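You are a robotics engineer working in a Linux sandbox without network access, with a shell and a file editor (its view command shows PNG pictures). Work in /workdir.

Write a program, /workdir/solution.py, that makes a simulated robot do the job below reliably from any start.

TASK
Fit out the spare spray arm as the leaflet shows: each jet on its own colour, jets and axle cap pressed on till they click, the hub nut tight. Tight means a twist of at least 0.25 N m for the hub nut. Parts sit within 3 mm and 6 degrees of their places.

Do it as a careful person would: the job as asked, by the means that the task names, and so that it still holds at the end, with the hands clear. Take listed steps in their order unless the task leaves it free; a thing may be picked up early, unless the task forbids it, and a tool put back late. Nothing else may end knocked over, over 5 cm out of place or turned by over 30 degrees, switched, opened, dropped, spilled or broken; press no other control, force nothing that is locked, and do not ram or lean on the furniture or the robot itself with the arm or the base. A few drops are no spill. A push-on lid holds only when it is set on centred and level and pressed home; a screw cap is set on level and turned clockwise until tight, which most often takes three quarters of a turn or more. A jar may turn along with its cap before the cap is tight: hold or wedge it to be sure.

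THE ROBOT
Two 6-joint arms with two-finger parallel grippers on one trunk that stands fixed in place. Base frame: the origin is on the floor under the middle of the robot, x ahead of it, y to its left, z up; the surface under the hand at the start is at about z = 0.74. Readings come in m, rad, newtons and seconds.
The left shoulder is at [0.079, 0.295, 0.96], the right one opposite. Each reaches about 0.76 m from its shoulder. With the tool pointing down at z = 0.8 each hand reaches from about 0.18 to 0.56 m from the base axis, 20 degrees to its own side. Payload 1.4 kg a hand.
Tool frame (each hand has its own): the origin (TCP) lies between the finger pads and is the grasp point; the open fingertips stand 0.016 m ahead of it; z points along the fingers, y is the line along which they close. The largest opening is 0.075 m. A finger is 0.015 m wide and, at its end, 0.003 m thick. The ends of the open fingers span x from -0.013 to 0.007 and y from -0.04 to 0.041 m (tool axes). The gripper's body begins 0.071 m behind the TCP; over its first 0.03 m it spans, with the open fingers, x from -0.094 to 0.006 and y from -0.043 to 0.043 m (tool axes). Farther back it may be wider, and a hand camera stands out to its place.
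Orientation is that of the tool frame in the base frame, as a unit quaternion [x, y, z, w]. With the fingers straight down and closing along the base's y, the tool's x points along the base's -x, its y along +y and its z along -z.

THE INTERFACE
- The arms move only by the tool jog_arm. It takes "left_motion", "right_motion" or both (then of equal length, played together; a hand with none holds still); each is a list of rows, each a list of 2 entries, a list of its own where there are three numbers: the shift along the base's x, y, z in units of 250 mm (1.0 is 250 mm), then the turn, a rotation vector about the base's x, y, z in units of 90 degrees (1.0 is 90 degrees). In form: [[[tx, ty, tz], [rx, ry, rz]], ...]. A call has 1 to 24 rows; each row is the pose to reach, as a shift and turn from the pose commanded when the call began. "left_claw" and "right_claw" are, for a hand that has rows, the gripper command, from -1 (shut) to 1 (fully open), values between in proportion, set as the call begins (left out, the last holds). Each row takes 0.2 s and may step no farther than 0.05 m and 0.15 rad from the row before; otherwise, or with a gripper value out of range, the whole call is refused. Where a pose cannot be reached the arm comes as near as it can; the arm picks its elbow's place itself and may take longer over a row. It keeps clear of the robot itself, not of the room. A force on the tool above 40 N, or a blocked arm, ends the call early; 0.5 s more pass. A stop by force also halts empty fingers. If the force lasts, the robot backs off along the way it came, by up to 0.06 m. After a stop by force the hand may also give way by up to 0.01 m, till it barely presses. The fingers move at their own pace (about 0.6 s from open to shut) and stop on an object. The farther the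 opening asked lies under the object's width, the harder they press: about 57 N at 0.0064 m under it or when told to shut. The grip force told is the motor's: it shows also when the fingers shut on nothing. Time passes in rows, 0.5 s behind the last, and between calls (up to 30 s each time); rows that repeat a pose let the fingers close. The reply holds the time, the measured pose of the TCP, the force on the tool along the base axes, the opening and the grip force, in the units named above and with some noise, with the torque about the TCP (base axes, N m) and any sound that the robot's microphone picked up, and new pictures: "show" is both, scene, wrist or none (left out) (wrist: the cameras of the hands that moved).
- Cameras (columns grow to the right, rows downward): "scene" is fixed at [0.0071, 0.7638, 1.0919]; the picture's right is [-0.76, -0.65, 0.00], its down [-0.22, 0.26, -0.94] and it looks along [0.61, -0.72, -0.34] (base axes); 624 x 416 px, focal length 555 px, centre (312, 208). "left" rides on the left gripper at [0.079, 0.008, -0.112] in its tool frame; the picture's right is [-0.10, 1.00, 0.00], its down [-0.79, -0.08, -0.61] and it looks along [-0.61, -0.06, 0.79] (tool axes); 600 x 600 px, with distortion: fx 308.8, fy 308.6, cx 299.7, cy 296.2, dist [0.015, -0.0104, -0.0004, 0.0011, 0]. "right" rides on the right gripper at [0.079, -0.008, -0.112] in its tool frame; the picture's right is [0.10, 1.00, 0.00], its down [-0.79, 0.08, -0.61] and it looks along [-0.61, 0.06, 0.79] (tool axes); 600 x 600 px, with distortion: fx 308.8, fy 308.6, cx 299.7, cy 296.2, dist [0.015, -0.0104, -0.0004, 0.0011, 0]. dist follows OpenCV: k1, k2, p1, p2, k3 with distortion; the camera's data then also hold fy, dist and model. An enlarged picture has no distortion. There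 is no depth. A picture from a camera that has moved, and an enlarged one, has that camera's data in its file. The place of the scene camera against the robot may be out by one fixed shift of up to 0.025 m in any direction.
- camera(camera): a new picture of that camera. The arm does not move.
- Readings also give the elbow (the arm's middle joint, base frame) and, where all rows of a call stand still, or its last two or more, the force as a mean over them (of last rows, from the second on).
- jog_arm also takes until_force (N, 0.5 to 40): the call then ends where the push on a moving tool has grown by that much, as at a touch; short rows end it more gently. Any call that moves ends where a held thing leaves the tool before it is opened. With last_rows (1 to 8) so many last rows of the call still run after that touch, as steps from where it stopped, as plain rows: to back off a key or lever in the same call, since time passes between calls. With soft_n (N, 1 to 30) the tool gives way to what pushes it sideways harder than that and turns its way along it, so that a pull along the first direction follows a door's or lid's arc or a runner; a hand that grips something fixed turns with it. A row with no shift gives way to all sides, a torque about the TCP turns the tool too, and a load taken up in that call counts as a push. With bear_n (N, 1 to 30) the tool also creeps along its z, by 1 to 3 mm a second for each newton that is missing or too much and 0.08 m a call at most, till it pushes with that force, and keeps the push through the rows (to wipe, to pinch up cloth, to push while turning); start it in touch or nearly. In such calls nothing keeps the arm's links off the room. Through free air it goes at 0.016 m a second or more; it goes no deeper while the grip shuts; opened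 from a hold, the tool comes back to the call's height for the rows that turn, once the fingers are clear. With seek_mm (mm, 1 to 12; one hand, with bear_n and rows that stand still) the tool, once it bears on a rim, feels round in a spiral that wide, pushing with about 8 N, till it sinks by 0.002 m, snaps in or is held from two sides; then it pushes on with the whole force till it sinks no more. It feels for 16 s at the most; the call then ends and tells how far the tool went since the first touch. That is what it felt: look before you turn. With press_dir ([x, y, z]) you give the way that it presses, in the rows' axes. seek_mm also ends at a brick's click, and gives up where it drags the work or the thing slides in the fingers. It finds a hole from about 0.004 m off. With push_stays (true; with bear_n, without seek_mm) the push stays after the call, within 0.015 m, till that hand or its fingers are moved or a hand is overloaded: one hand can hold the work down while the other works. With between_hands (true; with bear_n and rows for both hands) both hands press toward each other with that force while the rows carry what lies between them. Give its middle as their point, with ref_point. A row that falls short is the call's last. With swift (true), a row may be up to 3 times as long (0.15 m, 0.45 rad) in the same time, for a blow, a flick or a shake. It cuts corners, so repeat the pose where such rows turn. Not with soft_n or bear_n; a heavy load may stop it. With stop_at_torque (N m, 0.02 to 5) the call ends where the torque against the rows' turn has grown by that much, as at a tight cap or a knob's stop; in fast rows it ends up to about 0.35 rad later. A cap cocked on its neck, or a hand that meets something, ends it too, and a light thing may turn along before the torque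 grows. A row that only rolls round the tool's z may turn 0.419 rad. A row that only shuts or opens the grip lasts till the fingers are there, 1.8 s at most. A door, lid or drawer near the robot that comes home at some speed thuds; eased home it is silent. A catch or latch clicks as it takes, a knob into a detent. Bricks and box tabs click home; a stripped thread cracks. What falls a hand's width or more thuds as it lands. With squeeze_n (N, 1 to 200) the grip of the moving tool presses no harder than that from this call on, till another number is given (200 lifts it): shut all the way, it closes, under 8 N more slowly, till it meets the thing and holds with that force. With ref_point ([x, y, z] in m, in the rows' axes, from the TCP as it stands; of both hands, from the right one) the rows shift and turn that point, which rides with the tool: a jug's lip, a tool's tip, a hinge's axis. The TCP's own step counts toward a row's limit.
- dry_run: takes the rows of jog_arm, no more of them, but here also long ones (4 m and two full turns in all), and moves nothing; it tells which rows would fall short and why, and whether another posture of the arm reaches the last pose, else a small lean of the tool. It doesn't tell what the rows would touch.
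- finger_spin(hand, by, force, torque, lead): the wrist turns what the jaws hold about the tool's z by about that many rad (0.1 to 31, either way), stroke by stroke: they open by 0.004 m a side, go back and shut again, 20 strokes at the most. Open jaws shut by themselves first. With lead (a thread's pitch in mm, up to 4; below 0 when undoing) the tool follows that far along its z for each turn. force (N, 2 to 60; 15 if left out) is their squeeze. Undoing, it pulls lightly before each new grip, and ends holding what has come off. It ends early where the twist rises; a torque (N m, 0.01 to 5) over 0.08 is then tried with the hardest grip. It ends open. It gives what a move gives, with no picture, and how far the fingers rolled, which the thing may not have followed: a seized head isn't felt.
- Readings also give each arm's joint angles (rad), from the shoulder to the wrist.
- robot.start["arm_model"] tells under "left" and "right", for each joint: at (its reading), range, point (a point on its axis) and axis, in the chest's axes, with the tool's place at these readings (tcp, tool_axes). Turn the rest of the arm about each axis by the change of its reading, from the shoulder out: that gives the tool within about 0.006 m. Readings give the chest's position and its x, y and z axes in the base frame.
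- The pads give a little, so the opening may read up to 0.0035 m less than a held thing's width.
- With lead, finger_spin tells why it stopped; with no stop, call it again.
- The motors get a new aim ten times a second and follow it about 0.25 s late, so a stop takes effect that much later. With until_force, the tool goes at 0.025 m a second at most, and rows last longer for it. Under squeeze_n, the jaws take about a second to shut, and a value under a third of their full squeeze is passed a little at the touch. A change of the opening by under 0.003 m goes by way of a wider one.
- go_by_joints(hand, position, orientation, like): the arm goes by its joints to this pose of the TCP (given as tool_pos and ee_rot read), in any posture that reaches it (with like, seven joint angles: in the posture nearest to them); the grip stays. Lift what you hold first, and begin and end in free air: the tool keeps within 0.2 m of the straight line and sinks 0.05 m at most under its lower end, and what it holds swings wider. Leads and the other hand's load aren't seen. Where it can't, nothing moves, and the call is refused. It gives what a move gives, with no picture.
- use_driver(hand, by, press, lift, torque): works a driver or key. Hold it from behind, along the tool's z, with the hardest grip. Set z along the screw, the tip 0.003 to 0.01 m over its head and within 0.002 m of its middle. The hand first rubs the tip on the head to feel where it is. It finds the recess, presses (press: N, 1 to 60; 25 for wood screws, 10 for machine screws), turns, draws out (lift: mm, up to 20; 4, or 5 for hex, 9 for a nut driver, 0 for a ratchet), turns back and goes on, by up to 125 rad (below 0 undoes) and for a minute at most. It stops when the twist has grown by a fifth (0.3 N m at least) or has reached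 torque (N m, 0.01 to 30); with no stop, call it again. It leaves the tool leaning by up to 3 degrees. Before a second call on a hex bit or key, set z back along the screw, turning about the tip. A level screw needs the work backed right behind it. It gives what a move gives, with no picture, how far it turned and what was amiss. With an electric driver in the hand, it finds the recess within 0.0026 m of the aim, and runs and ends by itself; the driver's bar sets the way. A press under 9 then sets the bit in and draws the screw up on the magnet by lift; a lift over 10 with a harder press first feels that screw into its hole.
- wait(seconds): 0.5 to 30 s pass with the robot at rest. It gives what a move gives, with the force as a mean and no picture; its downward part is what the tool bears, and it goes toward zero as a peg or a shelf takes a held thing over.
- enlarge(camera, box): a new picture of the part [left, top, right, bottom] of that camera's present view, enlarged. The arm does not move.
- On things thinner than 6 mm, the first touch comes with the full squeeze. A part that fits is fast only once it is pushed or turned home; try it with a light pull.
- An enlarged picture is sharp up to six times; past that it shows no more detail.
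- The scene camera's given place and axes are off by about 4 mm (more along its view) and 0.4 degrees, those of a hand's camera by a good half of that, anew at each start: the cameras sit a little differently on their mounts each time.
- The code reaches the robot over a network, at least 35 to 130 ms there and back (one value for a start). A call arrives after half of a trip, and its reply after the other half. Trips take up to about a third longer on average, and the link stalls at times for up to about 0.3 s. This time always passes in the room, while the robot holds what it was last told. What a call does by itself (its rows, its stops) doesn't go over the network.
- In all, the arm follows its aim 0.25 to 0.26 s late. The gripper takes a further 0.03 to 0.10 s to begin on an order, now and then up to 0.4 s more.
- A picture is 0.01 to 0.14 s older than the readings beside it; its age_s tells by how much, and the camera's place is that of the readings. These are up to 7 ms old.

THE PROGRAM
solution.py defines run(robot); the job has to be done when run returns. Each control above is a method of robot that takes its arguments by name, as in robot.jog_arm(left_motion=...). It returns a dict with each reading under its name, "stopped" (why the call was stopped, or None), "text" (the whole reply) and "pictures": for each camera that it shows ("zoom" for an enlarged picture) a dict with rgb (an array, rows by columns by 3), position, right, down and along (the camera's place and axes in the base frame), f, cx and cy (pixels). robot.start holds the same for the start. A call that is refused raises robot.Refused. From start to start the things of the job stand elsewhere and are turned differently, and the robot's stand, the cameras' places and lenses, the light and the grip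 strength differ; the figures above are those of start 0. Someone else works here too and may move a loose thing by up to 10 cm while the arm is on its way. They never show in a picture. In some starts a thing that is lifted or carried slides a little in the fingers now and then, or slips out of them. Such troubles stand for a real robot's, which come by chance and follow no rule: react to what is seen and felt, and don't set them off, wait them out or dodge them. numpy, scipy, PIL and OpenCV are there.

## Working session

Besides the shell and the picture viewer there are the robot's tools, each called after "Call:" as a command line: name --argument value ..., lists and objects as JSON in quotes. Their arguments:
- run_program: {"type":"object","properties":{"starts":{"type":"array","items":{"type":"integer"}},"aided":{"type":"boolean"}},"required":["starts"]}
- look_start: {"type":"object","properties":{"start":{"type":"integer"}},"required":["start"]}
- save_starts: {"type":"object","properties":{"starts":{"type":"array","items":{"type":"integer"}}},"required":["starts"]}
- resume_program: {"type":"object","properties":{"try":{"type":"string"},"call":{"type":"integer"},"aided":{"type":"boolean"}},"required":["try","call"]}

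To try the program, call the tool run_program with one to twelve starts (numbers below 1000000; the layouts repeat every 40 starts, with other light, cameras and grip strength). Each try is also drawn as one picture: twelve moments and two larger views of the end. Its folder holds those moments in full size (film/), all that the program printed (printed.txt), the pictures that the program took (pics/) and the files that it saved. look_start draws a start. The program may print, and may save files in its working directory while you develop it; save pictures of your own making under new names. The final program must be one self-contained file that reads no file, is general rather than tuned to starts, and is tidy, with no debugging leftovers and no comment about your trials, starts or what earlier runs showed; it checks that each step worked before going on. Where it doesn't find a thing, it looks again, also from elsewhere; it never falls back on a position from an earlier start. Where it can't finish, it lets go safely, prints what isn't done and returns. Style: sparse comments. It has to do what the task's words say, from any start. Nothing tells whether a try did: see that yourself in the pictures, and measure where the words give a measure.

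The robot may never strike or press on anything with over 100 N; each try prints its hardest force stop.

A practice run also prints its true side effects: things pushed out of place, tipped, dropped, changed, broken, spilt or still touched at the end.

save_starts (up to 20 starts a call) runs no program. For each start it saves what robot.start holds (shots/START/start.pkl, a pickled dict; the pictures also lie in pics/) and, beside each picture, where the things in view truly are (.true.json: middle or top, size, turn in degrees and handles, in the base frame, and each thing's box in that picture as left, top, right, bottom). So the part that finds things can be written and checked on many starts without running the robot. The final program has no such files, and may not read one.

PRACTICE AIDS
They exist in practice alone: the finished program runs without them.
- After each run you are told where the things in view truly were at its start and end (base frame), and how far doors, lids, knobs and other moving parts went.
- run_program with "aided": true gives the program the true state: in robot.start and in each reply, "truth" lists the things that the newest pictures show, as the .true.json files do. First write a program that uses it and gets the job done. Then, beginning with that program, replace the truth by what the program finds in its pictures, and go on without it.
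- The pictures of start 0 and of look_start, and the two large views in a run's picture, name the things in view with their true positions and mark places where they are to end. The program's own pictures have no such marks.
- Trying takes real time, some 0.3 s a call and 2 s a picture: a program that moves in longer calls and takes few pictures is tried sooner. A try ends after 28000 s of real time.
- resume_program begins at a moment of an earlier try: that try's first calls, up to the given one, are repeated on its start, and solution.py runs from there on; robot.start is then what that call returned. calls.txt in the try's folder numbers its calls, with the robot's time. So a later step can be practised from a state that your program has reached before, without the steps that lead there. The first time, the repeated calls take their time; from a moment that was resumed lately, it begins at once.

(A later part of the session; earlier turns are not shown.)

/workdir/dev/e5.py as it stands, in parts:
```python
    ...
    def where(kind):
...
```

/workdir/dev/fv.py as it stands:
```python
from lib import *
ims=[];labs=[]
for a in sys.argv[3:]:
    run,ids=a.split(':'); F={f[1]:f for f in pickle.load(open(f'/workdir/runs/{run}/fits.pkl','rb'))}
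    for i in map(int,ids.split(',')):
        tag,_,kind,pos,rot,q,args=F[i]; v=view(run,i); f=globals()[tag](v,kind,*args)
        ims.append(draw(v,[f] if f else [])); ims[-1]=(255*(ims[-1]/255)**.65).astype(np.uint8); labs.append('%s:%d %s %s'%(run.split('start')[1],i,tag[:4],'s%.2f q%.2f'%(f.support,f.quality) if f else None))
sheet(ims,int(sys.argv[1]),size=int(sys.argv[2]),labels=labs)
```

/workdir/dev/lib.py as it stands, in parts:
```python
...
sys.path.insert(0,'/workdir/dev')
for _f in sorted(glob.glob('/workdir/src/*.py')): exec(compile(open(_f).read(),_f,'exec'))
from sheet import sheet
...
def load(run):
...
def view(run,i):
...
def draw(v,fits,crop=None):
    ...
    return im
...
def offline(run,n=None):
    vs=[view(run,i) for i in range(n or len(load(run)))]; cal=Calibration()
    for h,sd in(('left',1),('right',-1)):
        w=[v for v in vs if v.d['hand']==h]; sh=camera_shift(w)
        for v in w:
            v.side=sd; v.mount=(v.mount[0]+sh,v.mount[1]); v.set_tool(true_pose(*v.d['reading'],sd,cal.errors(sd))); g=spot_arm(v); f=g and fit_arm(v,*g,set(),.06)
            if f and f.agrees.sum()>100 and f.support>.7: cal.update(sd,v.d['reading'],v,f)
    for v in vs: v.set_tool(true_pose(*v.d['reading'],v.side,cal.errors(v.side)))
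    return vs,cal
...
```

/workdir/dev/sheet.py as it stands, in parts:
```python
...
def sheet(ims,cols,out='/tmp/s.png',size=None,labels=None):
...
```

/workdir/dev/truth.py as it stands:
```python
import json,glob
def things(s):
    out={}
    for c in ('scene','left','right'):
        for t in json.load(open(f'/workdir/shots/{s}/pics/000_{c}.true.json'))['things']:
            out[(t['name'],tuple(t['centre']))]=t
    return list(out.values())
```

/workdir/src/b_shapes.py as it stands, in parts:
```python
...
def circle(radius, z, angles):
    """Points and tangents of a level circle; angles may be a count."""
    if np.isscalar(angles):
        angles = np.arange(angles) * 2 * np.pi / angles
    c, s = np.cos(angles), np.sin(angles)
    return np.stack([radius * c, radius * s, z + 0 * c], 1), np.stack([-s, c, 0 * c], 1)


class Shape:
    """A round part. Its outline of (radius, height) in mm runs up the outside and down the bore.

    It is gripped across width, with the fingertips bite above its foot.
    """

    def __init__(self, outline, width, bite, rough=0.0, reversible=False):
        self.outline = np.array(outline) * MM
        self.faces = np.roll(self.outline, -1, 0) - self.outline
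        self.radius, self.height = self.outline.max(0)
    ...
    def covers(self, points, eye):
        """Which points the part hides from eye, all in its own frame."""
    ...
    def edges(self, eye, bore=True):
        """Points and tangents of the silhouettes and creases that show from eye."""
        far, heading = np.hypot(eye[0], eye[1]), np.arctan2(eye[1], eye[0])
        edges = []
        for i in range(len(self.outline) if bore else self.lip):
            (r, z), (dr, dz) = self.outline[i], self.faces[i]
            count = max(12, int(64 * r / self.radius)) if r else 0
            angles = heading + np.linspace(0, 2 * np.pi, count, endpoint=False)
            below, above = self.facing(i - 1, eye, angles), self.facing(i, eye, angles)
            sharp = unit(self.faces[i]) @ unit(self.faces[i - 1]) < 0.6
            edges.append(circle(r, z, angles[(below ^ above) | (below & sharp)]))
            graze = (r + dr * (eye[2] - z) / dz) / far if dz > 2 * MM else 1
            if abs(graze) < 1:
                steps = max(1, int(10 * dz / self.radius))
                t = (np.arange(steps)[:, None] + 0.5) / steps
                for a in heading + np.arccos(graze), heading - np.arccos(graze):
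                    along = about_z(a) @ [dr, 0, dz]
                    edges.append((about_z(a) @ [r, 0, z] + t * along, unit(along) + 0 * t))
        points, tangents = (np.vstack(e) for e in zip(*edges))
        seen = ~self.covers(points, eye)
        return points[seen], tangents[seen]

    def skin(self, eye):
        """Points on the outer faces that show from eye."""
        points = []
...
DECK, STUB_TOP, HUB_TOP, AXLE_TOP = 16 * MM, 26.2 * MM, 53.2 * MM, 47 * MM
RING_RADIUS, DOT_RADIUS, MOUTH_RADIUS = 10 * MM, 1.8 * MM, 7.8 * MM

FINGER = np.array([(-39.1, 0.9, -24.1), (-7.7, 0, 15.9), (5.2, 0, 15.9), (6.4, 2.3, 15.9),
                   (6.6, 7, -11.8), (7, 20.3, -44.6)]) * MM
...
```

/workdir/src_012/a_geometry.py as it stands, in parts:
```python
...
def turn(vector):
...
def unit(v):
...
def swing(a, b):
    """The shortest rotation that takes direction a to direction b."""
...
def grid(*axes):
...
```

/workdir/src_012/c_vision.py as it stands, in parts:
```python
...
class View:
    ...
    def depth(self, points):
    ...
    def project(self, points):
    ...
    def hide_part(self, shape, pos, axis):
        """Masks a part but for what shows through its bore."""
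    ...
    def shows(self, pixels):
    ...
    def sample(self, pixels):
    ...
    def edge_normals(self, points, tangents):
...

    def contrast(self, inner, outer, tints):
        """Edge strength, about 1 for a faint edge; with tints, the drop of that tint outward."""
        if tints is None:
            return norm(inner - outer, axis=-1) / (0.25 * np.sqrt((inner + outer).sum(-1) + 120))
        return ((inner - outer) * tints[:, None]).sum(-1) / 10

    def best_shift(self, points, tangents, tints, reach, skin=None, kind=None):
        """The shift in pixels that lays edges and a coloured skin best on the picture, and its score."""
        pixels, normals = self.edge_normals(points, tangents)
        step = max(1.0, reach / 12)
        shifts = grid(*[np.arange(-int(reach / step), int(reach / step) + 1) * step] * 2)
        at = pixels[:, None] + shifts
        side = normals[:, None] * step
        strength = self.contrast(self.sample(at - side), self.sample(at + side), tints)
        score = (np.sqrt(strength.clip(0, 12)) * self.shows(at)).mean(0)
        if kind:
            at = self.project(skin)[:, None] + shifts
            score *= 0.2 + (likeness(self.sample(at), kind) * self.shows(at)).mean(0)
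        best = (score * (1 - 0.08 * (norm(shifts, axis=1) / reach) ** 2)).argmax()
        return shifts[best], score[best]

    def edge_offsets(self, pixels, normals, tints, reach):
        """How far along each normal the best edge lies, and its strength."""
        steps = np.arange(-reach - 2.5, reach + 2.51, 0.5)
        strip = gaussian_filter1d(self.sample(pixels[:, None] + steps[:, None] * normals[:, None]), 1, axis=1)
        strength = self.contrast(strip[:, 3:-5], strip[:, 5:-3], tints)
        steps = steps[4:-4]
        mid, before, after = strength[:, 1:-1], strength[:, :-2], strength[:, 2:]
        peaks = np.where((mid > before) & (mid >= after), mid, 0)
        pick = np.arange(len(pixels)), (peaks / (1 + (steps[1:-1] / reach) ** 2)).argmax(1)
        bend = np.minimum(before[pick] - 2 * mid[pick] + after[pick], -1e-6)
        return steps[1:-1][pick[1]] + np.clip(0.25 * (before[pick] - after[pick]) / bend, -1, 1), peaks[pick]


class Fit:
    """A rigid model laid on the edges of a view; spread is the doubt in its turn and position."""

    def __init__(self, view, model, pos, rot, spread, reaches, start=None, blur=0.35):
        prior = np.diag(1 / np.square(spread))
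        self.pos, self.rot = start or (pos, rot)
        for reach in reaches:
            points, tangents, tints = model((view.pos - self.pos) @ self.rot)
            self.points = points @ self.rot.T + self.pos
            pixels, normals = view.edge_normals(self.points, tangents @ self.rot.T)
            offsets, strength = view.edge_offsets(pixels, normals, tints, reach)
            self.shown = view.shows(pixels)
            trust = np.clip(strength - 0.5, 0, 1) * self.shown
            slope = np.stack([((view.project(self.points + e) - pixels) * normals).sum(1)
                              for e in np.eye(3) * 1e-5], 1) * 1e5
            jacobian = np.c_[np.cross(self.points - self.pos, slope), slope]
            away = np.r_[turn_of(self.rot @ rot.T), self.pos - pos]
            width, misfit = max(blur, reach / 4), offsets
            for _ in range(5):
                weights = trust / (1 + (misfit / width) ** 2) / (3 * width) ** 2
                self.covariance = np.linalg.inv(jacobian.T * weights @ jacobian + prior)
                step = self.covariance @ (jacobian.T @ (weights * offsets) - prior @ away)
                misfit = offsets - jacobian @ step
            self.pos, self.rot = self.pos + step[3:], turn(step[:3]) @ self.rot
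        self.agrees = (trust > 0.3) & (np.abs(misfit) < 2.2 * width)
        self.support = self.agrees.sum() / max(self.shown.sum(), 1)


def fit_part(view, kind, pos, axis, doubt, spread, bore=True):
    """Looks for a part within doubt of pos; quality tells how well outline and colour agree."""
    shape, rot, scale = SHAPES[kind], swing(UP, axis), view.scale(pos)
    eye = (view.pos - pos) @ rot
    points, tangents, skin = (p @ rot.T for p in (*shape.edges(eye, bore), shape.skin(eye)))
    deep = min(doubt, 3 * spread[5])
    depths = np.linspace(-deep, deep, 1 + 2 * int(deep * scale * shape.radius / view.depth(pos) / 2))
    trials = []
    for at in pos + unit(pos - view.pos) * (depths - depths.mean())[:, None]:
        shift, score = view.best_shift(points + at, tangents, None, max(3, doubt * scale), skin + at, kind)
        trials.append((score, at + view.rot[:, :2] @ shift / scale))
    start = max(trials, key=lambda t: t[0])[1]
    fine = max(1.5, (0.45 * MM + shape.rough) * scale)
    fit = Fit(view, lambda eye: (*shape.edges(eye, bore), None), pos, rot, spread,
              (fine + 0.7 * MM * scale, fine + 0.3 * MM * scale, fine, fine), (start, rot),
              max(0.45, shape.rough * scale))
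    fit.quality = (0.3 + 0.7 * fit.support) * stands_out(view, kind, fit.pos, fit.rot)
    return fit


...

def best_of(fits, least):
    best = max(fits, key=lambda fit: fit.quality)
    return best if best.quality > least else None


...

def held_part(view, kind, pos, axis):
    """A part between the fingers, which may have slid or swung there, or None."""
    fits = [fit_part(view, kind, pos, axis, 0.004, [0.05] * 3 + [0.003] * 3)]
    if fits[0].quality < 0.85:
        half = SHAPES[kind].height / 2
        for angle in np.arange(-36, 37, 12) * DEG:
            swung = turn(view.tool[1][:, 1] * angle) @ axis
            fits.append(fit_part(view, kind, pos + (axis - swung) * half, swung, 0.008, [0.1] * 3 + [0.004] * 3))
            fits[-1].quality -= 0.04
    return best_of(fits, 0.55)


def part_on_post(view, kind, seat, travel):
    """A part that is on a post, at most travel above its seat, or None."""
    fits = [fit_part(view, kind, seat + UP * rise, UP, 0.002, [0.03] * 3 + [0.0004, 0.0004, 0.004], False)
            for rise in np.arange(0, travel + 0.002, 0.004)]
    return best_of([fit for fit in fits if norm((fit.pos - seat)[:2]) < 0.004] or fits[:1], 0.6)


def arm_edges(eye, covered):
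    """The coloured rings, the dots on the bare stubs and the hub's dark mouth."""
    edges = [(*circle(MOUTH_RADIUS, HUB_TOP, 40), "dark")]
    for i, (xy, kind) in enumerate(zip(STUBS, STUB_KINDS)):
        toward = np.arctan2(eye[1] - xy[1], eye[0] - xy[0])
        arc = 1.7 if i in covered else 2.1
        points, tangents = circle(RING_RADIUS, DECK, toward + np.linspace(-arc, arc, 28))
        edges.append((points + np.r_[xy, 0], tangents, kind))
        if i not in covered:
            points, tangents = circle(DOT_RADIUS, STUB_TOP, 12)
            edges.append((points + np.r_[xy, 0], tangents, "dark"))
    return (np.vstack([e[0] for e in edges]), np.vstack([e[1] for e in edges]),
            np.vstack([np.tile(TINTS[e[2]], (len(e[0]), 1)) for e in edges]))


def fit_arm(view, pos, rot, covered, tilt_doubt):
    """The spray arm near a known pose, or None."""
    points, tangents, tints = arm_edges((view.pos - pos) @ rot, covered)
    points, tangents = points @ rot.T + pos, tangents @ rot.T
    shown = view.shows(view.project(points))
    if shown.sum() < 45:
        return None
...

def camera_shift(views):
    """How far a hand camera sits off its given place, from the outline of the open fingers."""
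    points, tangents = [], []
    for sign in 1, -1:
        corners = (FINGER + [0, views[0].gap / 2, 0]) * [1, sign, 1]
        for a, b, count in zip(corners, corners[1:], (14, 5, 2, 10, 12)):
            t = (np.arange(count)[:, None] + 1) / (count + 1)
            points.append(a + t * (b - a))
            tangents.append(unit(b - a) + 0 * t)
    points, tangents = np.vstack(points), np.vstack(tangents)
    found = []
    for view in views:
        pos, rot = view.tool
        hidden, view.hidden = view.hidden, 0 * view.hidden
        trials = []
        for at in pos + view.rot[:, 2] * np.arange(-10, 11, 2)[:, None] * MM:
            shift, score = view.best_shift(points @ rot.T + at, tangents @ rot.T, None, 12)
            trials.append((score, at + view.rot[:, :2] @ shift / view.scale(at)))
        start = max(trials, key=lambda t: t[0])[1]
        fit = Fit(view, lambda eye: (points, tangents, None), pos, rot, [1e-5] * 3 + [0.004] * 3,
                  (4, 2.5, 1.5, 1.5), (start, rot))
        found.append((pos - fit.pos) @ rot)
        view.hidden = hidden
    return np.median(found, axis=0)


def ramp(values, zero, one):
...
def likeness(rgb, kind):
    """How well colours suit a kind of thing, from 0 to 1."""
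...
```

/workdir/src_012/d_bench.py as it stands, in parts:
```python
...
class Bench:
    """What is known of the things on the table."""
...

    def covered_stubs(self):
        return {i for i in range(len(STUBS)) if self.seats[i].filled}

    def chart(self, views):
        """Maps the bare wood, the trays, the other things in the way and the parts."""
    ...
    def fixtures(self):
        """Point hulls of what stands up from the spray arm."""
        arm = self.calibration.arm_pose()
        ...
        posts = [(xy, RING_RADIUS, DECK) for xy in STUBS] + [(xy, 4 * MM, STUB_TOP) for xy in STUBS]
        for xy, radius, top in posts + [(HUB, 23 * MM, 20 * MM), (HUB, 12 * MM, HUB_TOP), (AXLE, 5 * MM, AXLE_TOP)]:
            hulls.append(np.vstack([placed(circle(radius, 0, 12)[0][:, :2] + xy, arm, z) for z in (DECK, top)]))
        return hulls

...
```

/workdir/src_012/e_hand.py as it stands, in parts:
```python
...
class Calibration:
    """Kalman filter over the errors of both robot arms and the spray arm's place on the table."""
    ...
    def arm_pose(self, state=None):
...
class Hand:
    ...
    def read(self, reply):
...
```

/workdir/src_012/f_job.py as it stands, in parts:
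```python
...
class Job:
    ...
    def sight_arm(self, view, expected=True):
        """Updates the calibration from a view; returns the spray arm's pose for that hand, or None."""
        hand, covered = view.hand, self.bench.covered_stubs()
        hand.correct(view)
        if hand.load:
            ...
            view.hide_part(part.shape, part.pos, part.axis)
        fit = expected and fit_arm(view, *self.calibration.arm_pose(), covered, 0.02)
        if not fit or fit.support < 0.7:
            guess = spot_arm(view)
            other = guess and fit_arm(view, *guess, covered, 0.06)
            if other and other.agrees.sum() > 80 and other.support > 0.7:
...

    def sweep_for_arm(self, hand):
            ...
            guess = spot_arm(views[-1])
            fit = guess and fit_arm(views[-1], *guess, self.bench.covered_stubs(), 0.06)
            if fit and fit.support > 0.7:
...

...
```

```bash
cd /workdir && grep -E "plan_pick|>fill|SETBACK|^!|>pick" runs/012_start8/log.txt | cut -c1-200 | head -60
```

```text
! l 3.9 n16 (278.3,519.8,960.3) (45.2,0.1) lag(-0.9,0.6,0.3) (0.1,0.0,0.2) F(-0.9,-0.3,0.1) M(0.01,-0.02,-0.01) gap(74.9)   ["left joints allow a turn about the tool's z of: [2.094, -2.094]"]
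! r 8.3 n19 (278.0,-519.6,961.0) (-45.2,0.0) lag(-1.3,-0.4,1.0) (-0.0,-0.0,-0.2) F(-5.6,5.3,-2.0) M(-0.08,-0.03,-0.01) gap(74.9)   ["right joints allow a turn about the tool's z of: [2.094, -2.094]"]
! r 12.8 n19 (355.8,-92.2,958.3) (34.7,0.3) lag(1.0,1.3,-1.7) (0.3,-0.2,-0.3) F(-6.0,-3.3,-2.2) M(0.03,-0.02,-0.04) gap(74.9)   ["right joints allow a turn about the tool's z of: [2.094, -2.094]"]
! r 15.3 n8 (239.6,-121.6,892.2) (43.1,-14.1) lag(-0.5,-0.5,-0.6) (0.1,0.2,-0.1) F(-3.1,-4.9,-0.5) M(0.01,-0.02,0.00) gap(74.9)   ["right joints allow a turn about the tool's z of: [2.094, -2.094]"]
! r 19.5 n17 (253.7,-449.0,892.9) (-39.0,-13.5) lag(1.9,-1.6,0.2) (-0.4,-0.4,0.3) F(-2.8,2.2,-1.0) M(-0.03,-0.01,0.04) gap(74.9)   ["right joints allow a turn about the tool's z of: [2.094, -2.094]"]
! r 22.9 n13 (522.8,-435.4,931.5) (-17.5,13.2) lag(1.7,-1.1,1.9) (0.1,-0.2,-0.4) F(-11.8,3.0,-3.0) M(-0.03,-0.05,-0.02) gap(74.9)   ["right joints allow a turn about the tool's z of: [2.094, -2.094]"]
! r 25.9 n11 (504.7,-214.9,917.6) (9.8,6.2) lag(-1.3,0.6,-0.1) (0.1,-0.2,0.0) F(-9.6,-1.1,-2.1) M(0.06,-0.06,-0.07) gap(74.9)   ["right joints allow a turn about the tool's z of: [2.094, -2.094]"]
! r 29.6 n10 (384.3,-59.6,843.6) (35.8,5.8) lag(-1.7,-1.8,-0.3) (0.1,0.3,0.1) F(6.1,4.5,0.2) M(-0.02,0.08,0.01) gap(74.9)   ["right joints allow a turn about the tool's z of: [2.094, -2.094]"]
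! r 32.4 n10 (391.5,-117.0,842.9) (-10.3,5.6) lag(-1.7,0.9,-0.9) (-0.1,0.4,0.4) F(4.7,3.1,-1.8) M(-0.03,0.02,0.02) gap(74.9)   ["right joints allow a turn about the tool's z of: [1.396, -2.793]"]
! r 36.2 n15 (378.0,-106.8,842.5) (68.8,5.7) lag(0.6,-1.2,-1.3) (-0.2,0.1,-0.5) F(1.5,0.9,-1.2) M(-0.03,-0.01,-0.08) gap(74.9)   ["right joints allow a turn about the tool's z of: [2.793, -1.396]"]
! r 41.3 n21 (278.6,-520.7,960.0) (-44.6,0.4) lag(-0.7,-1.5,0.1) (-0.1,-0.4,0.4) F(-4.4,3.8,-1.5) M(-0.04,0.00,0.00) gap(74.9)   ["right joints allow a turn about the tool's z of: [2.094, -2.094]"]
! l 45.8 n19 (357.3,93.0,959.3) (-34.8,0.2) lag(2.5,-0.5,-0.7) (0.1,-0.3,0.2) F(-6.0,2.9,-3.1) M(-0.01,-0.05,0.03) gap(74.9)   ["left joints allow a turn about the tool's z of: [2.094, -2.094]"]
! l 48.2 n8 (241.1,60.4,884.5) (-51.7,-23.8) lag(1.0,-0.6,-1.2) (-0.0,-0.3,-0.3) F(-1.9,3.4,-0.2) M(-0.03,-0.01,-0.02) gap(74.9)   ["left joints allow a turn about the tool's z of: [2.094, -2.094]"]
! l 52.5 n17 (270.5,421.0,886.4) (32.0,-23.8) lag(2.0,1.1,0.5) (0.1,-0.2,0.1) F(-4.0,-2.5,0.2) M(0.01,-0.07,-0.03) gap(74.9)   ["left joints allow a turn about the tool's z of: [2.094, -2.094]"]
! l 55.4 n11 (501.0,394.2,918.5) (13.9,6.2) lag(1.2,-1.4,1.0) (-0.2,-0.3,0.6) F(-8.0,-1.8,-2.7) M(-0.03,-0.03,0.05) gap(74.9)   ["left joints allow a turn about the tool's z of: [2.094, -2.094]"]
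! l 58.2 n10 (496.9,181.8,916.1) (-13.9,6.1) lag(1.2,0.9,-1.4) (-0.1,-0.1,0.3) F(-10.2,2.7,-2.4) M(-0.07,-0.02,0.05) gap(74.9)   ["left joints allow a turn about the tool's z of: [2.094, -2.094]"]
! l 62.0 n11 (374.9,17.8,835.8) (-40.4,6.1) lag(-0.6,-0.4,0.7) (-0.0,-0.2,0.1) F(-0.3,0.3,1.8) M(0.00,0.03,0.02) gap(74.9)   ["left joints allow a turn about the tool's z of: [2.094, -2.094]"]
! l 64.9 n10 (385.4,77.9,834.8) (4.9,5.6) lag(-1.1,-0.7,-0.4) (0.2,0.5,-0.3) F(5.6,-3.8,-1.1) M(-0.02,0.03,-0.02) gap(74.9)   ["left joints allow a turn about the tool's z of: [2.793, -1.396]"]
! l 68.7 n15 (364.0,67.6,834.5) (-74.5,5.8) lag(-0.1,0.2,-0.7) (0.2,0.1,0.3) F(-1.0,1.4,-1.5) M(-0.05,-0.03,-0.08) gap(74.9)   ["left joints allow a turn about the tool's z of: [1.396, -2.793]"]
>fill seat[red jet 195] t69 c35
 plan_pick red jet(300.7,439.1,739.8) w0.74 seat[red jet 195] = [L 0.698 0.262 None] 
! l 84.0 n21 (299.4,436.0,819.5) (39.7,14.8) lag(0.4,-1.6,-0.3) (-0.2,0.0,-0.4) F(-4.5,-1.2,1.0) M(0.00,-0.02,-0.01) gap(48.9)   ["left joints allow a turn about the tool's z of: [2.443, -1.92]"]
! l 85.8 n3 (301.2,439.6,794.1) (40.0,14.9) lag(0.8,0.3,1.1) (-0.2,-0.0,0.0) F(-0.5,-0.5,3.2) M(-0.04,0.01,-0.01) gap(29.1)   ["left joints allow a turn about the tool's z of: [2.269, -1.92]"]
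 plan_pick red jet(303.2,441.5,738.2) w1.00 seat[red jet 195] = [L 1.051 0.175 None] 
! l 88.2 n6 (303.4,440.3,792.9) (60.1,10.1) lag(1.0,0.2,0.2) (0.0,-0.2,-0.1) F(-3.6,-2.5,0.9) M(-0.02,-0.06,-0.05) gap(29.1)   ["left joints allow a turn about the tool's z of: [2.793, -1.571]"]
 plan_pick red jet(302.9,442.0,737.8) w1.00 seat[red jet 195] = [L 0.878 0.262 None] 
 >pick L red jet(302.9,442.0,737.8) w1.00 0.878 0.262 t88 c44
! l 90.6 n6 (302.1,440.3,763.4) (50.6,14.8) lag(0.7,0.0,0.6) (-0.2,0.1,0.2) F(-0.1,-0.2,2.8) M(0.00,0.04,0.04) gap(29.1)   ["left joints allow a turn about the tool's z of: [2.618, -1.745]"]
! l 91.5 n1 (301.6,440.8,760.6) (50.5,14.8) lag(0.6,0.5,0.8) (-0.2,0.1,0.1) F(0.1,0.2,2.6) M(-0.03,0.07,0.05) gap(29.1)   ["left joints allow a turn about the tool's z of: [2.618, -1.745]"]
! l 92.3 n1 (301.4,440.9,758.3) (50.5,14.8) lag(0.4,0.9,1.2) (-0.2,0.1,0.1) F(-0.7,-0.3,1.5) M(-0.01,0.03,0.04) gap(29.1)   ["left joints allow a turn about the tool's z of: [2.618, -1.745]"]
! l 93.3 n1 (301.5,440.0,757.9) (50.3,14.7) lag(0.5,0.0,0.8) (-0.2,0.2,0.0) F(-0.8,0.5,2.9) M(-0.06,0.05,0.01) gap(14.8)   ["left joints allow a turn about the tool's z of: [2.618, -1.745]"]
! l 94.5 n3 (300.4,440.3,776.3) (50.5,14.8) lag(-0.3,0.4,-0.6) (-0.2,0.1,0.1) F(0.3,-0.5,-4.8) M(0.04,-0.04,-0.01) gap(14.8)   ["left joints allow a turn about the tool's z of: [2.618, -1.745]"]
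! l 97.8 n13 (367.5,174.2,798.6) (-1.7,14.8) lag(0.7,0.2,-0.0) (0.0,-0.1,0.5) F(-0.5,-0.8,2.8) M(0.03,0.06,0.04) gap(14.8)   ["left joints allow a turn about the tool's z of: [2.443, -1.745]"]
! l 99.0 n1 (366.8,174.5,797.6) (-1.8,14.7) lag(0.8,0.2,0.8) (-0.1,0.1,0.4) F(-0.3,-0.9,2.4) M(0.02,0.03,0.03) gap(14.8)   ["left joints allow a turn about the tool's z of: [2.443, -1.745]"]
! l 99.8 n1 (366.1,174.7,795.4) (-1.8,14.7) lag(0.4,0.5,0.6) (-0.1,0.1,0.4) F(-0.4,-0.8,1.3) M(0.04,0.06,0.01) gap(14.8)   ["left joints allow a turn about the tool's z of: [2.443, -1.745]"]
! l 100.7 n1 (366.8,174.4,794.0) (-1.8,14.8) lag(0.9,0.3,1.1) (-0.1,-0.1,0.4) F(0.6,0.1,3.3) M(0.05,0.05,0.03) gap(14.8)   ["left joints allow a turn about the tool's z of: [2.443, -1.745]"]
! l 101.5 n1 (365.5,174.4,792.1) (-1.9,14.8) lag(-0.1,0.3,1.2) (-0.0,-0.1,0.3) F(0.0,0.1,2.5) M(0.03,0.06,-0.01) gap(14.8)   ["left joints allow a turn about the tool's z of: [2.443, -1.745]"]
! l 102.3 n1 (366.1,174.8,789.8) (-1.8,14.7) lag(-0.0,0.6,0.9) (-0.1,0.1,0.4) F(-0.4,0.0,1.6) M(-0.01,0.07,0.02) gap(14.8)   ["left joints allow a turn about the tool's z of: [2.443, -1.745]"]
! l 103.1 n1 (366.2,174.8,787.5) (-1.8,14.7) lag(-0.1,0.8,0.6) (-0.1,0.1,0.4) F(-3.2,0.4,2.2) M(0.03,0.04,0.04) gap(14.8)   ["left joints allow a turn about the tool's z of: [2.443, -1.745]"]
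! l 103.9 n1 (366.5,174.5,784.5) (-1.8,15.0) lag(0.2,0.5,1.1) (-0.1,-0.2,0.4) F(-0.3,-0.2,2.7) M(0.02,0.04,0.05) gap(14.8)   ["left joints allow a turn about the tool's z of: [2.443, -1.745]"]
! l 104.7 n1 (366.3,174.5,781.3) (-1.8,14.8) lag(-0.1,0.6,1.4) (-0.1,-0.1,0.4) F(-0.2,-1.0,2.4) M(0.00,0.01,0.04) gap(14.8)   ["left joints allow a turn about the tool's z of: [2.443, -1.745]"]
! l 105.6 n1 (366.4,174.1,777.9) (-1.9,14.8) lag(0.0,0.2,1.4) (-0.0,-0.1,0.3) F(0.1,0.5,4.1) M(0.02,0.09,0.05) gap(14.8)   ["left joints allow a turn about the tool's z of: [2.443, -1.745]"]
! l 106.4 n1 (366.4,174.4,776.5) (-1.9,14.8) lag(0.0,0.5,3.5) (-0.0,-0.1,0.3) F(-1.5,-0.1,9.7) M(0.00,0.08,0.06) gap(14.8)   ["left joints allow a turn about the tool's z of: [2.443, -1.745]", 'heard:
! l 107.2 n1 (366.5,174.3,776.9) (-1.9,14.8) lag(0.1,0.4,1.7) (-0.0,-0.1,0.3) F(-0.6,-0.5,5.1) M(0.07,-0.04,0.03) gap(14.8)   ["left joints allow a turn about the tool's z of: [2.443, -1.745]"]
! l 108.6 n1 (366.8,174.0,777.5) (-1.9,15.0) lag(0.4,0.1,2.3) (-0.0,-0.2,0.3) F(0.1,-0.1,-0.2) M(0.00,0.00,-0.03) gap(24.7)   ["left joints allow a turn about the tool's z of: [2.443, -1.745]"]
! l 110.0 n4 (366.0,175.0,807.6) (-1.8,14.9) lag(-0.1,0.9,-0.6) (-0.1,-0.2,0.4) F(-1.6,-0.1,-2.8) M(-0.02,-0.07,0.00) gap(24.7)   ["left joints allow a turn about the tool's z of: [2.443, -1.745]"]
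! l 112.3 n6 (378.3,160.9,847.0) (-21.6,6.2) lag(0.8,0.2,1.8) (0.2,-0.3,0.5) F(-3.6,1.2,0.6) M(0.03,-0.06,0.01) gap(74.6)   ["left joints allow a turn about the tool's z of: [2.094, -2.094]"]
>fill seat[blue jet 155] t112 c70
! l 118.6 n17 (278.9,519.9,962.3) (45.1,0.3) lag(-0.3,0.7,2.3) (0.2,-0.1,0.1) F(-3.1,-3.2,-3.5) M(-0.01,-0.03,-0.05) gap(74.6)   ["left joints allow a turn about the tool's z of: [2.094, -2.094]"]
! r 120.1 n3 (278.8,-520.0,959.6) (-45.3,-0.2) lag(-0.5,-0.8,-0.4) (0.3,-0.0,-0.3) F(4.5,-4.0,0.7) M(-0.04,0.02,-0.02) gap(74.9)   ["right joints allow a turn about the tool's z of: [2.094, -2.094]"]
! l 121.7 n3 (278.8,518.7,961.7) (45.0,-0.1) lag(-0.4,-0.5,1.7) (0.0,0.2,-0.0) F(1.3,2.9,2.3) M(-0.02,0.01,-0.02) gap(74.6)   ["left joints allow a turn about the tool's z of: [2.094, -2.094]"]
! r 123.2 n3 (279.4,-520.0,960.1) (-45.1,-0.0) lag(0.1,-0.8,0.1) (0.2,-0.1,-0.1) F(-2.4,1.0,-2.0) M(-0.03,0.02,-0.01) gap(74.9)   ["right joints allow a turn about the tool's z of: [2.094, -2.094]"]
! l 124.7 n3 (278.7,518.9,961.6) (45.1,-0.1) lag(-0.5,-0.3,1.6) (0.0,0.2,0.1) F(1.1,1.6,2.3) M(-0.04,0.02,-0.07) gap(74.6)   ["left joints allow a turn about the tool's z of: [2.094, -2.094]"]
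! r 126.1 n3 (279.4,-519.8,960.0) (-45.1,-0.0) lag(0.1,-0.6,-0.0) (0.2,-0.1,-0.1) F(1.9,-2.2,2.2) M(0.02,-0.04,-0.01) gap(74.9)   ["right joints allow a turn about the tool's z of: [2.094, -2.094]"]
! l 127.6 n3 (278.9,518.9,961.4) (45.1,-0.1) lag(-0.3,-0.3,1.4) (0.0,0.2,0.1) F(-0.5,0.4,1.6) M(-0.04,-0.01,-0.05) gap(74.6)   ["left joints allow a turn about the tool's z of: [2.094, -2.094]"]
! r 129.0 n3 (279.3,-519.7,960.0) (-45.1,-0.0) lag(0.0,-0.5,-0.0) (0.2,-0.1,-0.1) F(2.2,-2.0,0.9) M(-0.02,0.03,0.03) gap(74.9)   ["right joints allow a turn about the tool's z of: [2.094, -2.094]"]
! l 130.9 n3 (277.8,519.1,960.3) (45.1,-0.2) lag(-1.4,-0.1,0.3) (-0.0,0.3,0.1) F(0.7,1.2,1.3) M(-0.05,0.00,-0.03) gap(74.6)   ["left joints allow a turn about the tool's z of: [2.094, -2.094]"]
! r 132.3 n3 (279.3,-519.7,960.0) (-45.1,-0.0) lag(0.0,-0.5,-0.0) (0.2,-0.1,-0.1) F(1.2,-1.6,0.6) M(-0.01,0.02,-0.02) gap(74.9)   ["right joints allow a turn about the tool's z of: [2.094, -2.094]"]
! l 133.8 n3 (278.0,518.9,960.3) (45.1,-0.2) lag(-1.2,-0.3,0.3) (-0.0,0.3,0.1) F(-0.7,-0.3,-1.3) M(-0.03,-0.01,-0.01) gap(74.6)   ["left joints allow a turn about the tool's z of: [2.094, -2.094]"]
! r 136.0 n3 (279.3,-519.6,960.0) (-45.1,-0.0) lag(0.0,-0.4,-0.0) (0.2,-0.1,-0.1) F(1.7,-1.4,0.4) M(0.01,-0.01,0.02) gap(74.9)   ["right joints allow a turn about the tool's z of: [2.094, -2.094]"]
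```

```bash
cd /workdir && cat > dev/ed.py <<'EOF'
import glob
def sub(old, new):
    hits=[p for p in glob.glob('/workdir/src/*.py') if old in open(p).read()]
    assert len(hits)==1 and open(hits[0]).read().count(old)==1, (len(hits), old)
    s=open(hits[0]).read(); open(hits[0],'w').write(s.replace(old,new))
def span(start, end, new):
    hits=[p for p in glob.glob('/workdir/src/*.py') if start in open(p).read()]
    assert len(hits)==1 and open(hits[0]).read().count(start)==1, (len(hits), start)
    s=open(hits[0]).read(); i=s.index(start); j=s.index(end,i+1) if end else len(s)
    open(hits[0],'w').write(s[:i]+new+s[j:])
EOF
cd dev && python3 - <<'EOF'
from ed import *
span('    def best_shift(', '    def edge_offsets(', '''    def try_shifts(self, points, tangents, tints, doubt, skin=None, kind=None):
        """Shifts across the view, and how well edges and a coloured skin lie on the picture with each."""
        pixels, normals = self.edge_normals(points, tangents)
        scale = np.median(self.scale(points))
        reach = max(3, doubt * scale)
        step = max(1.0, reach / 12)
        shifts = grid(*[np.arange(-int(reach / step), int(reach / step) + 1) * step] * 2)
        at = pixels[:, None] + shifts
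        side = normals[:, None] * step
        strength = self.contrast(self.sample(at - side), self.sample(at + side), tints)
        scores = (np.sqrt(strength.clip(0, 12)) * self.shows(at)).mean(0)
        if kind:
            at = self.project(skin)[:, None] + shifts
            scores *= 0.2 + (likeness(self.sample(at), kind) * self.shows(at)).mean(0)
        return shifts @ self.rot[:, :2].T / scale, scores * (1 - 0.08 * (norm(shifts, axis=1) / reach) ** 2)

''')
span('    def contrast(', '    def try_shifts(', '''    def contrast(self, inner, outer, tints):
        """Edge strength, about 1 for a faint edge; where a tint is given, the drop of that tint outward."""
        plain = norm(inner - outer, axis=-1) / (0.25 * np.sqrt((inner + outer).sum(-1) + 120))
        if tints is None:
            return plain
        return np.where(tints.any(1)[:, None], ((inner - outer) * tints[:, None]).sum(-1) / 10, plain)

''')
sub('''    """A rigid model laid on the edges of a view; spread is the doubt in its turn and position."""

    def __init__(self, view, model, pos, rot, spread, reaches, start=None, blur=0.35):
        prior = np.diag(1 / np.square(spread))
''','''    """A rigid model laid on the edges of a view; spread is the doubt in its turn and position along axes."""

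    def __init__(self, view, model, pos, rot, spread, reaches, start=None, blur=0.35, axes=np.eye(3)):
        axes = np.kron(np.eye(2), axes)
        prior = axes / np.square(spread) @ axes.T
''')
span('def fit_part(', 'def best_of(', '''def fit_part(view, kind, pos, axis, doubt, spread, bore=True, axes=np.eye(3)):
    """Looks for a part within doubt of pos; quality tells how well outline and colour agree."""
    shape, rot, scale = SHAPES[kind], swing(UP, axis), view.scale(pos)
    eye = (view.pos - pos) @ rot
    points, tangents, skin = (p @ rot.T for p in (*shape.edges(eye, bore), shape.skin(eye)))
    deep = min(doubt, 3 * spread[5])
    depths = np.linspace(-deep, deep, 1 + 2 * int(deep * scale * shape.radius / view.depth(pos) / 2))
    trials = []
    for at in pos + unit(pos - view.pos) * (depths - depths.mean())[:, None]:
        shifts, scores = view.try_shifts(points + at, tangents, None, doubt, skin + at, kind)
        scores *= (np.abs((at + shifts - pos) @ axes) / spread[3:] < 4).all(1)
        trials.append((scores.max(), at + shifts[scores.argmax()]))
    start = max(trials, key=lambda t: t[0])[1]
    fine = max(1.5, (0.45 * MM + shape.rough) * scale)
    fit = Fit(view, lambda eye: (*shape.edges(eye, bore), None), pos, rot, spread,
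              (fine + 0.7 * MM * scale, fine + 0.3 * MM * scale, fine, fine), (start, rot),
              max(0.45, shape.rough * scale), axes)
    fit.colour, fit.distinct = looks(view, kind, fit.pos, fit.rot)
    fit.quality = (0.3 + 0.7 * fit.support) * fit.colour * fit.distinct
    return fit


def looks(view, kind, pos, rot):
    """How far a part's place has its colour, and how far it differs from what lies around it, from 0 to 1."""
    shape = SHAPES[kind]
    skin = view.project(shape.skin((view.pos - pos) @ rot) @ rot.T + pos)
    hull, ways = view.project(shape.hull(pos, rot[:, 2])), circle(1, 0, 32)[0][:, :2]
    outline, step = hull[(hull @ ways.T).argmax(0)], ways * (1.2 + 1.2 * MM * view.scale(pos))
    shown = view.shows(outline + step) & view.shows(outline - step)
    if shown.sum() < 8 or not view.shows(skin).any():
        return 0.0, 0.0
    inner, outer = view.sample(outline - step)[shown], view.sample(outline + step)[shown]
    differs = 1 - likeness(outer, kind)
    if kind in ("seal", "bush", "nut", "cap"):
        differs = ramp(norm(np.log((inner + 8) / (outer + 8)), axis=1), 0.08, 0.25)
    colour = likeness(view.sample(skin)[view.shows(skin)], kind).mean()
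    return ramp(colour, 0.05, 0.6) * min(1, 0.5 + shown.mean()), ramp(differs.mean(), 0.3, 0.9)


''')
span('def held_part(', 'def camera_shift(', '''def held_part(view, kind, pos, axis):
    """A part between the fingers, which may have slid or swung there, or None."""
    tool = view.tool[1]
    fits = [fit_part(view, kind, pos, axis, 0.004, [0.015, 0.05, 0.015, 0.003, 0.0003, 0.003], axes=tool)]
    if fits[0].quality < 0.85:
        half = SHAPES[kind].height / 2
        for angle in np.arange(-36, 37, 12) * DEG:
            swung = turn(tool[:, 1] * angle) @ axis
            fits.append(fit_part(view, kind, pos + (axis - swung) * half, swung, 0.008,
                                 [0.04, 0.1, 0.04, 0.004, 0.0003, 0.004], axes=tool))
            fits[-1].quality -= 0.04
    return best_of(fits, 0.55)


def part_on_post(view, kind, seat, travel):
    """A part that is on a post, at most travel above its seat, or None."""
    fits = [fit_part(view, kind, seat + UP * rise, UP, 0.002, [0.03] * 3 + [0.0005, 0.0005, 0.004], False)
            for rise in np.arange(0, travel + 0.002, 0.003)]
    for fit in fits:
        if SHAPES[kind] is JET:  # it stands on a ring of its own colour
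            fit.quality = fit.support * fit.colour
        fit.quality *= norm((fit.pos - seat)[:2]) < 0.003 and fit.pos[2] > seat[2] - 0.004
    return best_of(fits, 0.6)


def arm_edges(eye, seats):
    """The coloured rings, the dark mouths of bare stubs and hub, and the parts that are on."""
    filled = [seat for seat in seats if seat.filled]
    edges = []
    if all(seat.kind != "nut" for seat in filled):
        edges.append((*circle(MOUTH_RADIUS, HUB_TOP, 40), HUB, TINTS["dark"]))
    for seat in seats:
        if seat.shape is JET:
            toward = np.arctan2(*(eye[:2] - seat.xy)[::-1])
            edges.append((*circle(RING_RADIUS, DECK, toward + np.linspace(-2.1, 2.1, 28)), seat.xy, TINTS[seat.kind]))
            edges.append((*circle(DOT_RADIUS, STUB_TOP, 0 if seat.filled else 12), seat.xy, TINTS["dark"]))
        if seat.filled and seat.kind != "nut":
            points, tangents = seat.shape.edges(eye - np.r_[seat.xy, seat.foot], False)
            every = 1 + len(points) // int(3 * seat.shape.radius / MM)
            edges.append((points[::every] + seat.foot * UP, tangents[::every], seat.xy, (0, 0, 0)))
    points, tangents, tints = (np.vstack(e) for e in zip(*[(p + np.r_[xy, 0], t, 0 * p + tint)
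                                                          for p, t, xy, tint in edges]))
    seen = np.ones(len(points), bool)
    for seat in filled:
        near = norm(points[:, :2] - seat.xy, axis=1) < 4 * seat.shape.radius
        seen[near] &= ~seat.shape.covers(points[near] - np.r_[seat.xy, seat.foot], eye - np.r_[seat.xy, seat.foot])
    for xy, radius, top in POSTS:
        seen &= ~behind_post(points - np.r_[xy, 0], eye - np.r_[xy, 0], radius, top - MM)
    return points[seen], tangents[seen], tints[seen]


def fit_arm(view, pos, rot, seats, tilt_doubt):
    """The spray arm near a known pose, or None."""
    model = arm_edges((view.pos - pos) @ rot, seats)
    points, tangents, tints = model[0] @ rot.T + pos, model[1] @ rot.T, model[2]
    shown = view.shows(view.project(points))
    if shown.sum() < 45:
        return None
    shifts, scores = view.try_shifts(points[shown], tangents[shown], tints[shown], 6 * MM)
    fit = Fit(view, lambda eye: model, pos, rot, [tilt_doubt] * 2 + [0.06] + [0.02] * 3,
              (6, 5, 4, 2.5, 1.5, 1.5), (pos + shifts[scores.argmax()], rot))
    return fit if fit.agrees.sum() >= 40 and fit.support > 0.5 else None


''')
sub('''            shift, score = view.best_shift(points @ rot.T + at, tangents @ rot.T, None, 12)
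            trials.append((score, at + view.rot[:, :2] @ shift / view.scale(at)))
''','''            shifts, scores = view.try_shifts(points @ rot.T + at, tangents @ rot.T, None, 5.5 * MM)
            trials.append((scores.max(), at + shifts[scores.argmax()]))
''')
sub('''class Shape:
''','''def behind_post(points, eye, radius, top):
    """Which points an upright post at the origin hides from eye."""
    rays = eye - points
    nearest = -(points * rays)[:, :2].sum(1) / (rays[:, :2] ** 2).sum(1).clip(1e-9)
    steps = np.minimum(nearest, (top - points[:, 2]) / rays[:, 2].clip(1e-6))
    return (steps > 0) & (norm((points + rays * steps[:, None])[:, :2], axis=1) < radius)


class Shape:
''')
sub('''        seen = ~self.covers(points, eye)
        return points[seen], tangents[seen]
''','''        seen = ~self.covers(points, eye)
        if not bore and self.bore > 5 * MM:
            seen &= ~behind_post(points, eye, self.bore, 0.03)
        return points[seen], tangents[seen]
''')
sub('''        """Points and tangents of the silhouettes and creases that show from eye."""''','''        """Points and tangents of the silhouettes and creases that show from eye; without bore, a post fills it."""''')
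sub('''RING_RADIUS, DOT_RADIUS, MOUTH_RADIUS = 10 * MM, 1.8 * MM, 7.8 * MM
''','''RING_RADIUS, DOT_RADIUS, MOUTH_RADIUS = 10 * MM, 1.8 * MM, 7.8 * MM
POSTS = (HUB, 12 * MM, HUB_TOP), (AXLE, 5 * MM, AXLE_TOP)
''')
sub('''posts + [(HUB, 23 * MM, 20 * MM), (HUB, 12 * MM, HUB_TOP), (AXLE, 5 * MM, AXLE_TOP)]''','''*posts, *POSTS, (HUB, 23 * MM, 20 * MM)''')
sub('''    def covered_stubs(self):
        return {i for i in range(len(STUBS)) if self.seats[i].filled}

''','')
sub('''        angles = np.arange(angles) * 2 * np.pi / angles''','''        angles = np.linspace(0, 2 * np.pi, angles, endpoint=False)''')
sub('''hand, covered = view.hand, self.bench.covered_stubs()''','''hand, seats = view.hand, self.bench.seats''')
sub('''arm_pose(), covered, 0.02)''','''arm_pose(), seats, 0.02)''')
sub('''*guess, covered, 0.06)''','''*guess, seats, 0.06)''')
sub('''self.bench.covered_stubs(), 0.06)''','''self.bench.seats, 0.06)''')
EOF
sed -i 's/fit_arm(v,\*g,set(),.06)/fit_arm(v,*g,Bench(cal).seats,.06)/' lib.py; cd .. && time python3 dev/bias.py 012
```

```text
off 012_start30 64 blue jet [ 0.64  2.98 -2.9 ] q0.68 arm s0.93 n212
noarm 012_start30 156
off 012_start7 152 disc [-0.71  1.66  1.34] q0.96 arm s0.72 n47
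off 012_start7 161 disc [-1.43  1.8   3.48] q0.94 arm s0.84 n54
off 012_start7 172 disc [-1.29  1.85  1.34] q0.98 arm s0.72 n47
noarm 012_start7 244
off 012_start7 271 disc [ 1.78 -0.06 -6.63] q0.98 arm s0.62 n40
noarm 012_start7 298
off 012_start7 305 disc [-1.54  2.68  2.31] q0.98 arm s0.69 n44
off 012_start7 319 disc [-1.64  1.59  2.01] q0.95 arm s0.78 n50
off 012_start7 322 disc [-1.4   1.27  2.05] q0.98 arm s0.74 n48
off 012_start7 325 disc [-0.61  1.58  1.4 ] q0.98 arm s0.75 n48
jet 24 mean [ 0.05  0.21  0.03 12.66  0.23  0.04  0.96  0.94] std [ 0.52  0.7   0.73 13.28  0.43  0.42  0.08  0.05] minq 0.68 0.82
seal 8 mean [-0.27  0.33  0.66 25.34  0.04  0.13  0.99  0.9 ] std [0.3  0.19 0.24 8.65 0.1  0.06 0.01 0.03] minq 0.98 0.82
bush 4 mean [ 0.    0.31  0.19 22.99  0.09 -0.15  0.93  0.88] std [ 0.27  0.3   0.16 12.42  0.1   0.19  0.07  0.05] minq 0.86 0.80
nut 3 mean [ 0.09 -0.06  0.39 12.17  0.07  0.06  1.    0.84] std [0.15 0.39 0.25 2.33 0.06 0.02 0.   0.04] minq 1.00 0.78
washer 6 mean [0.02 0.08 0.14 9.16 0.19 0.08 0.95 0.8 ] std [0.47 0.25 0.76 0.96 0.12 0.17 0.03 0.01] minq 0.89 0.78
disc 60 mean [-0.24  0.85  0.73  9.79  0.12 -0.18  0.97  0.77] std [0.61 0.49 1.46 0.27 0.03 0.13 0.01 0.04] minq 0.93 0.62
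cap 2 mean [ 0.64 -0.11 -0.69 24.43  0.28  0.08  0.98  0.77] std [ 0.4   0.04  0.2  14.33  0.01  0.03  0.02  0.  ] minq 0.97 0.77
real	0m15.538s
user	0m15.471s
sys	0m0.208s
```

```bash
cd /workdir && cat > dev/av.py <<'EOF'
# av.py COLS SIZE run:id:nfilled ... : re-run and draw arm fits
from lib import *
ims=[];labs=[]
for a in sys.argv[3:]:
    run,i,n=a.split(':'); i=int(i); V=load(run); F={f[1]:f for f in pickle.load(open(f'/workdir/runs/{run}/fits.pkl','rb'))}
    B=Bench(Calibration())
    for s in B.seats[:int(n)]: s.filled=True
    if int(n)>9: B.seats[9].foot=.038
    w=view(run,i)
    if i-1 in F and F[i-1][0]=='held_part' and F[i-1][3] is not None: w.hide_part(SHAPES[F[i-1][2]],F[i-1][3],F[i-1][4][:,2])
    f=fit_arm(w,*V[i]['arm'],B.seats,.02)
    if not f:
        g=Fit(w,lambda e:arm_edges(e,B.seats),*V[i]['arm'],[1e-6]*6,(2,))
    ims.append(draw(w,[f or g])); labs.append('%s:%d %s'%(run.split('start')[1],i,f and 's%.2f n%d'%(f.support,f.agrees.sum())))
sheet(ims,int(sys.argv[1]),size=int(sys.argv[2]),labels=labs)
EOF
python3 dev/av.py 3 600 012_start30:156:9 012_start7:153:11 012_start7:133:11 012_start30:121:7 012_start30:160:10 012_start30:65:3; cp /tmp/s.png /tmp/s2.png; python3 dev/fv.py 3 400 012_start30:62,64,66; grep -nE "v15[4-7] |v12[01] |v1(59|60) " runs/012_start30/log.txt | cut -c1-150
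```

```text
576: sight_arm v120 = None 
585: sight_arm v121 = None 
766: resting_part v154 cap (690.0,-437.7,746.4) [0.740] = fit(690.2,-436.9,737.7)(0.00,-0.00,1.00) s0.97 n112 q0.98 
775:  held_part v155 cap (551.8,-264.5,795.8) (11.3,5.1,999.9) = fit(549.0,-264.5,796.3)(-0.00,0.00,1.00) s0.95 n70 q0.75 
777: sight_arm v156 = None 
779: sight_arm v157 = [(532.9,-75.8,738.5) R(-0.2,0.2,-9.7)] 
783: sight_arm v159 = [(534.3,-74.6,739.6) R(-0.0,0.0,-9.7)] 
801:  sight_arm v160 = None 
```

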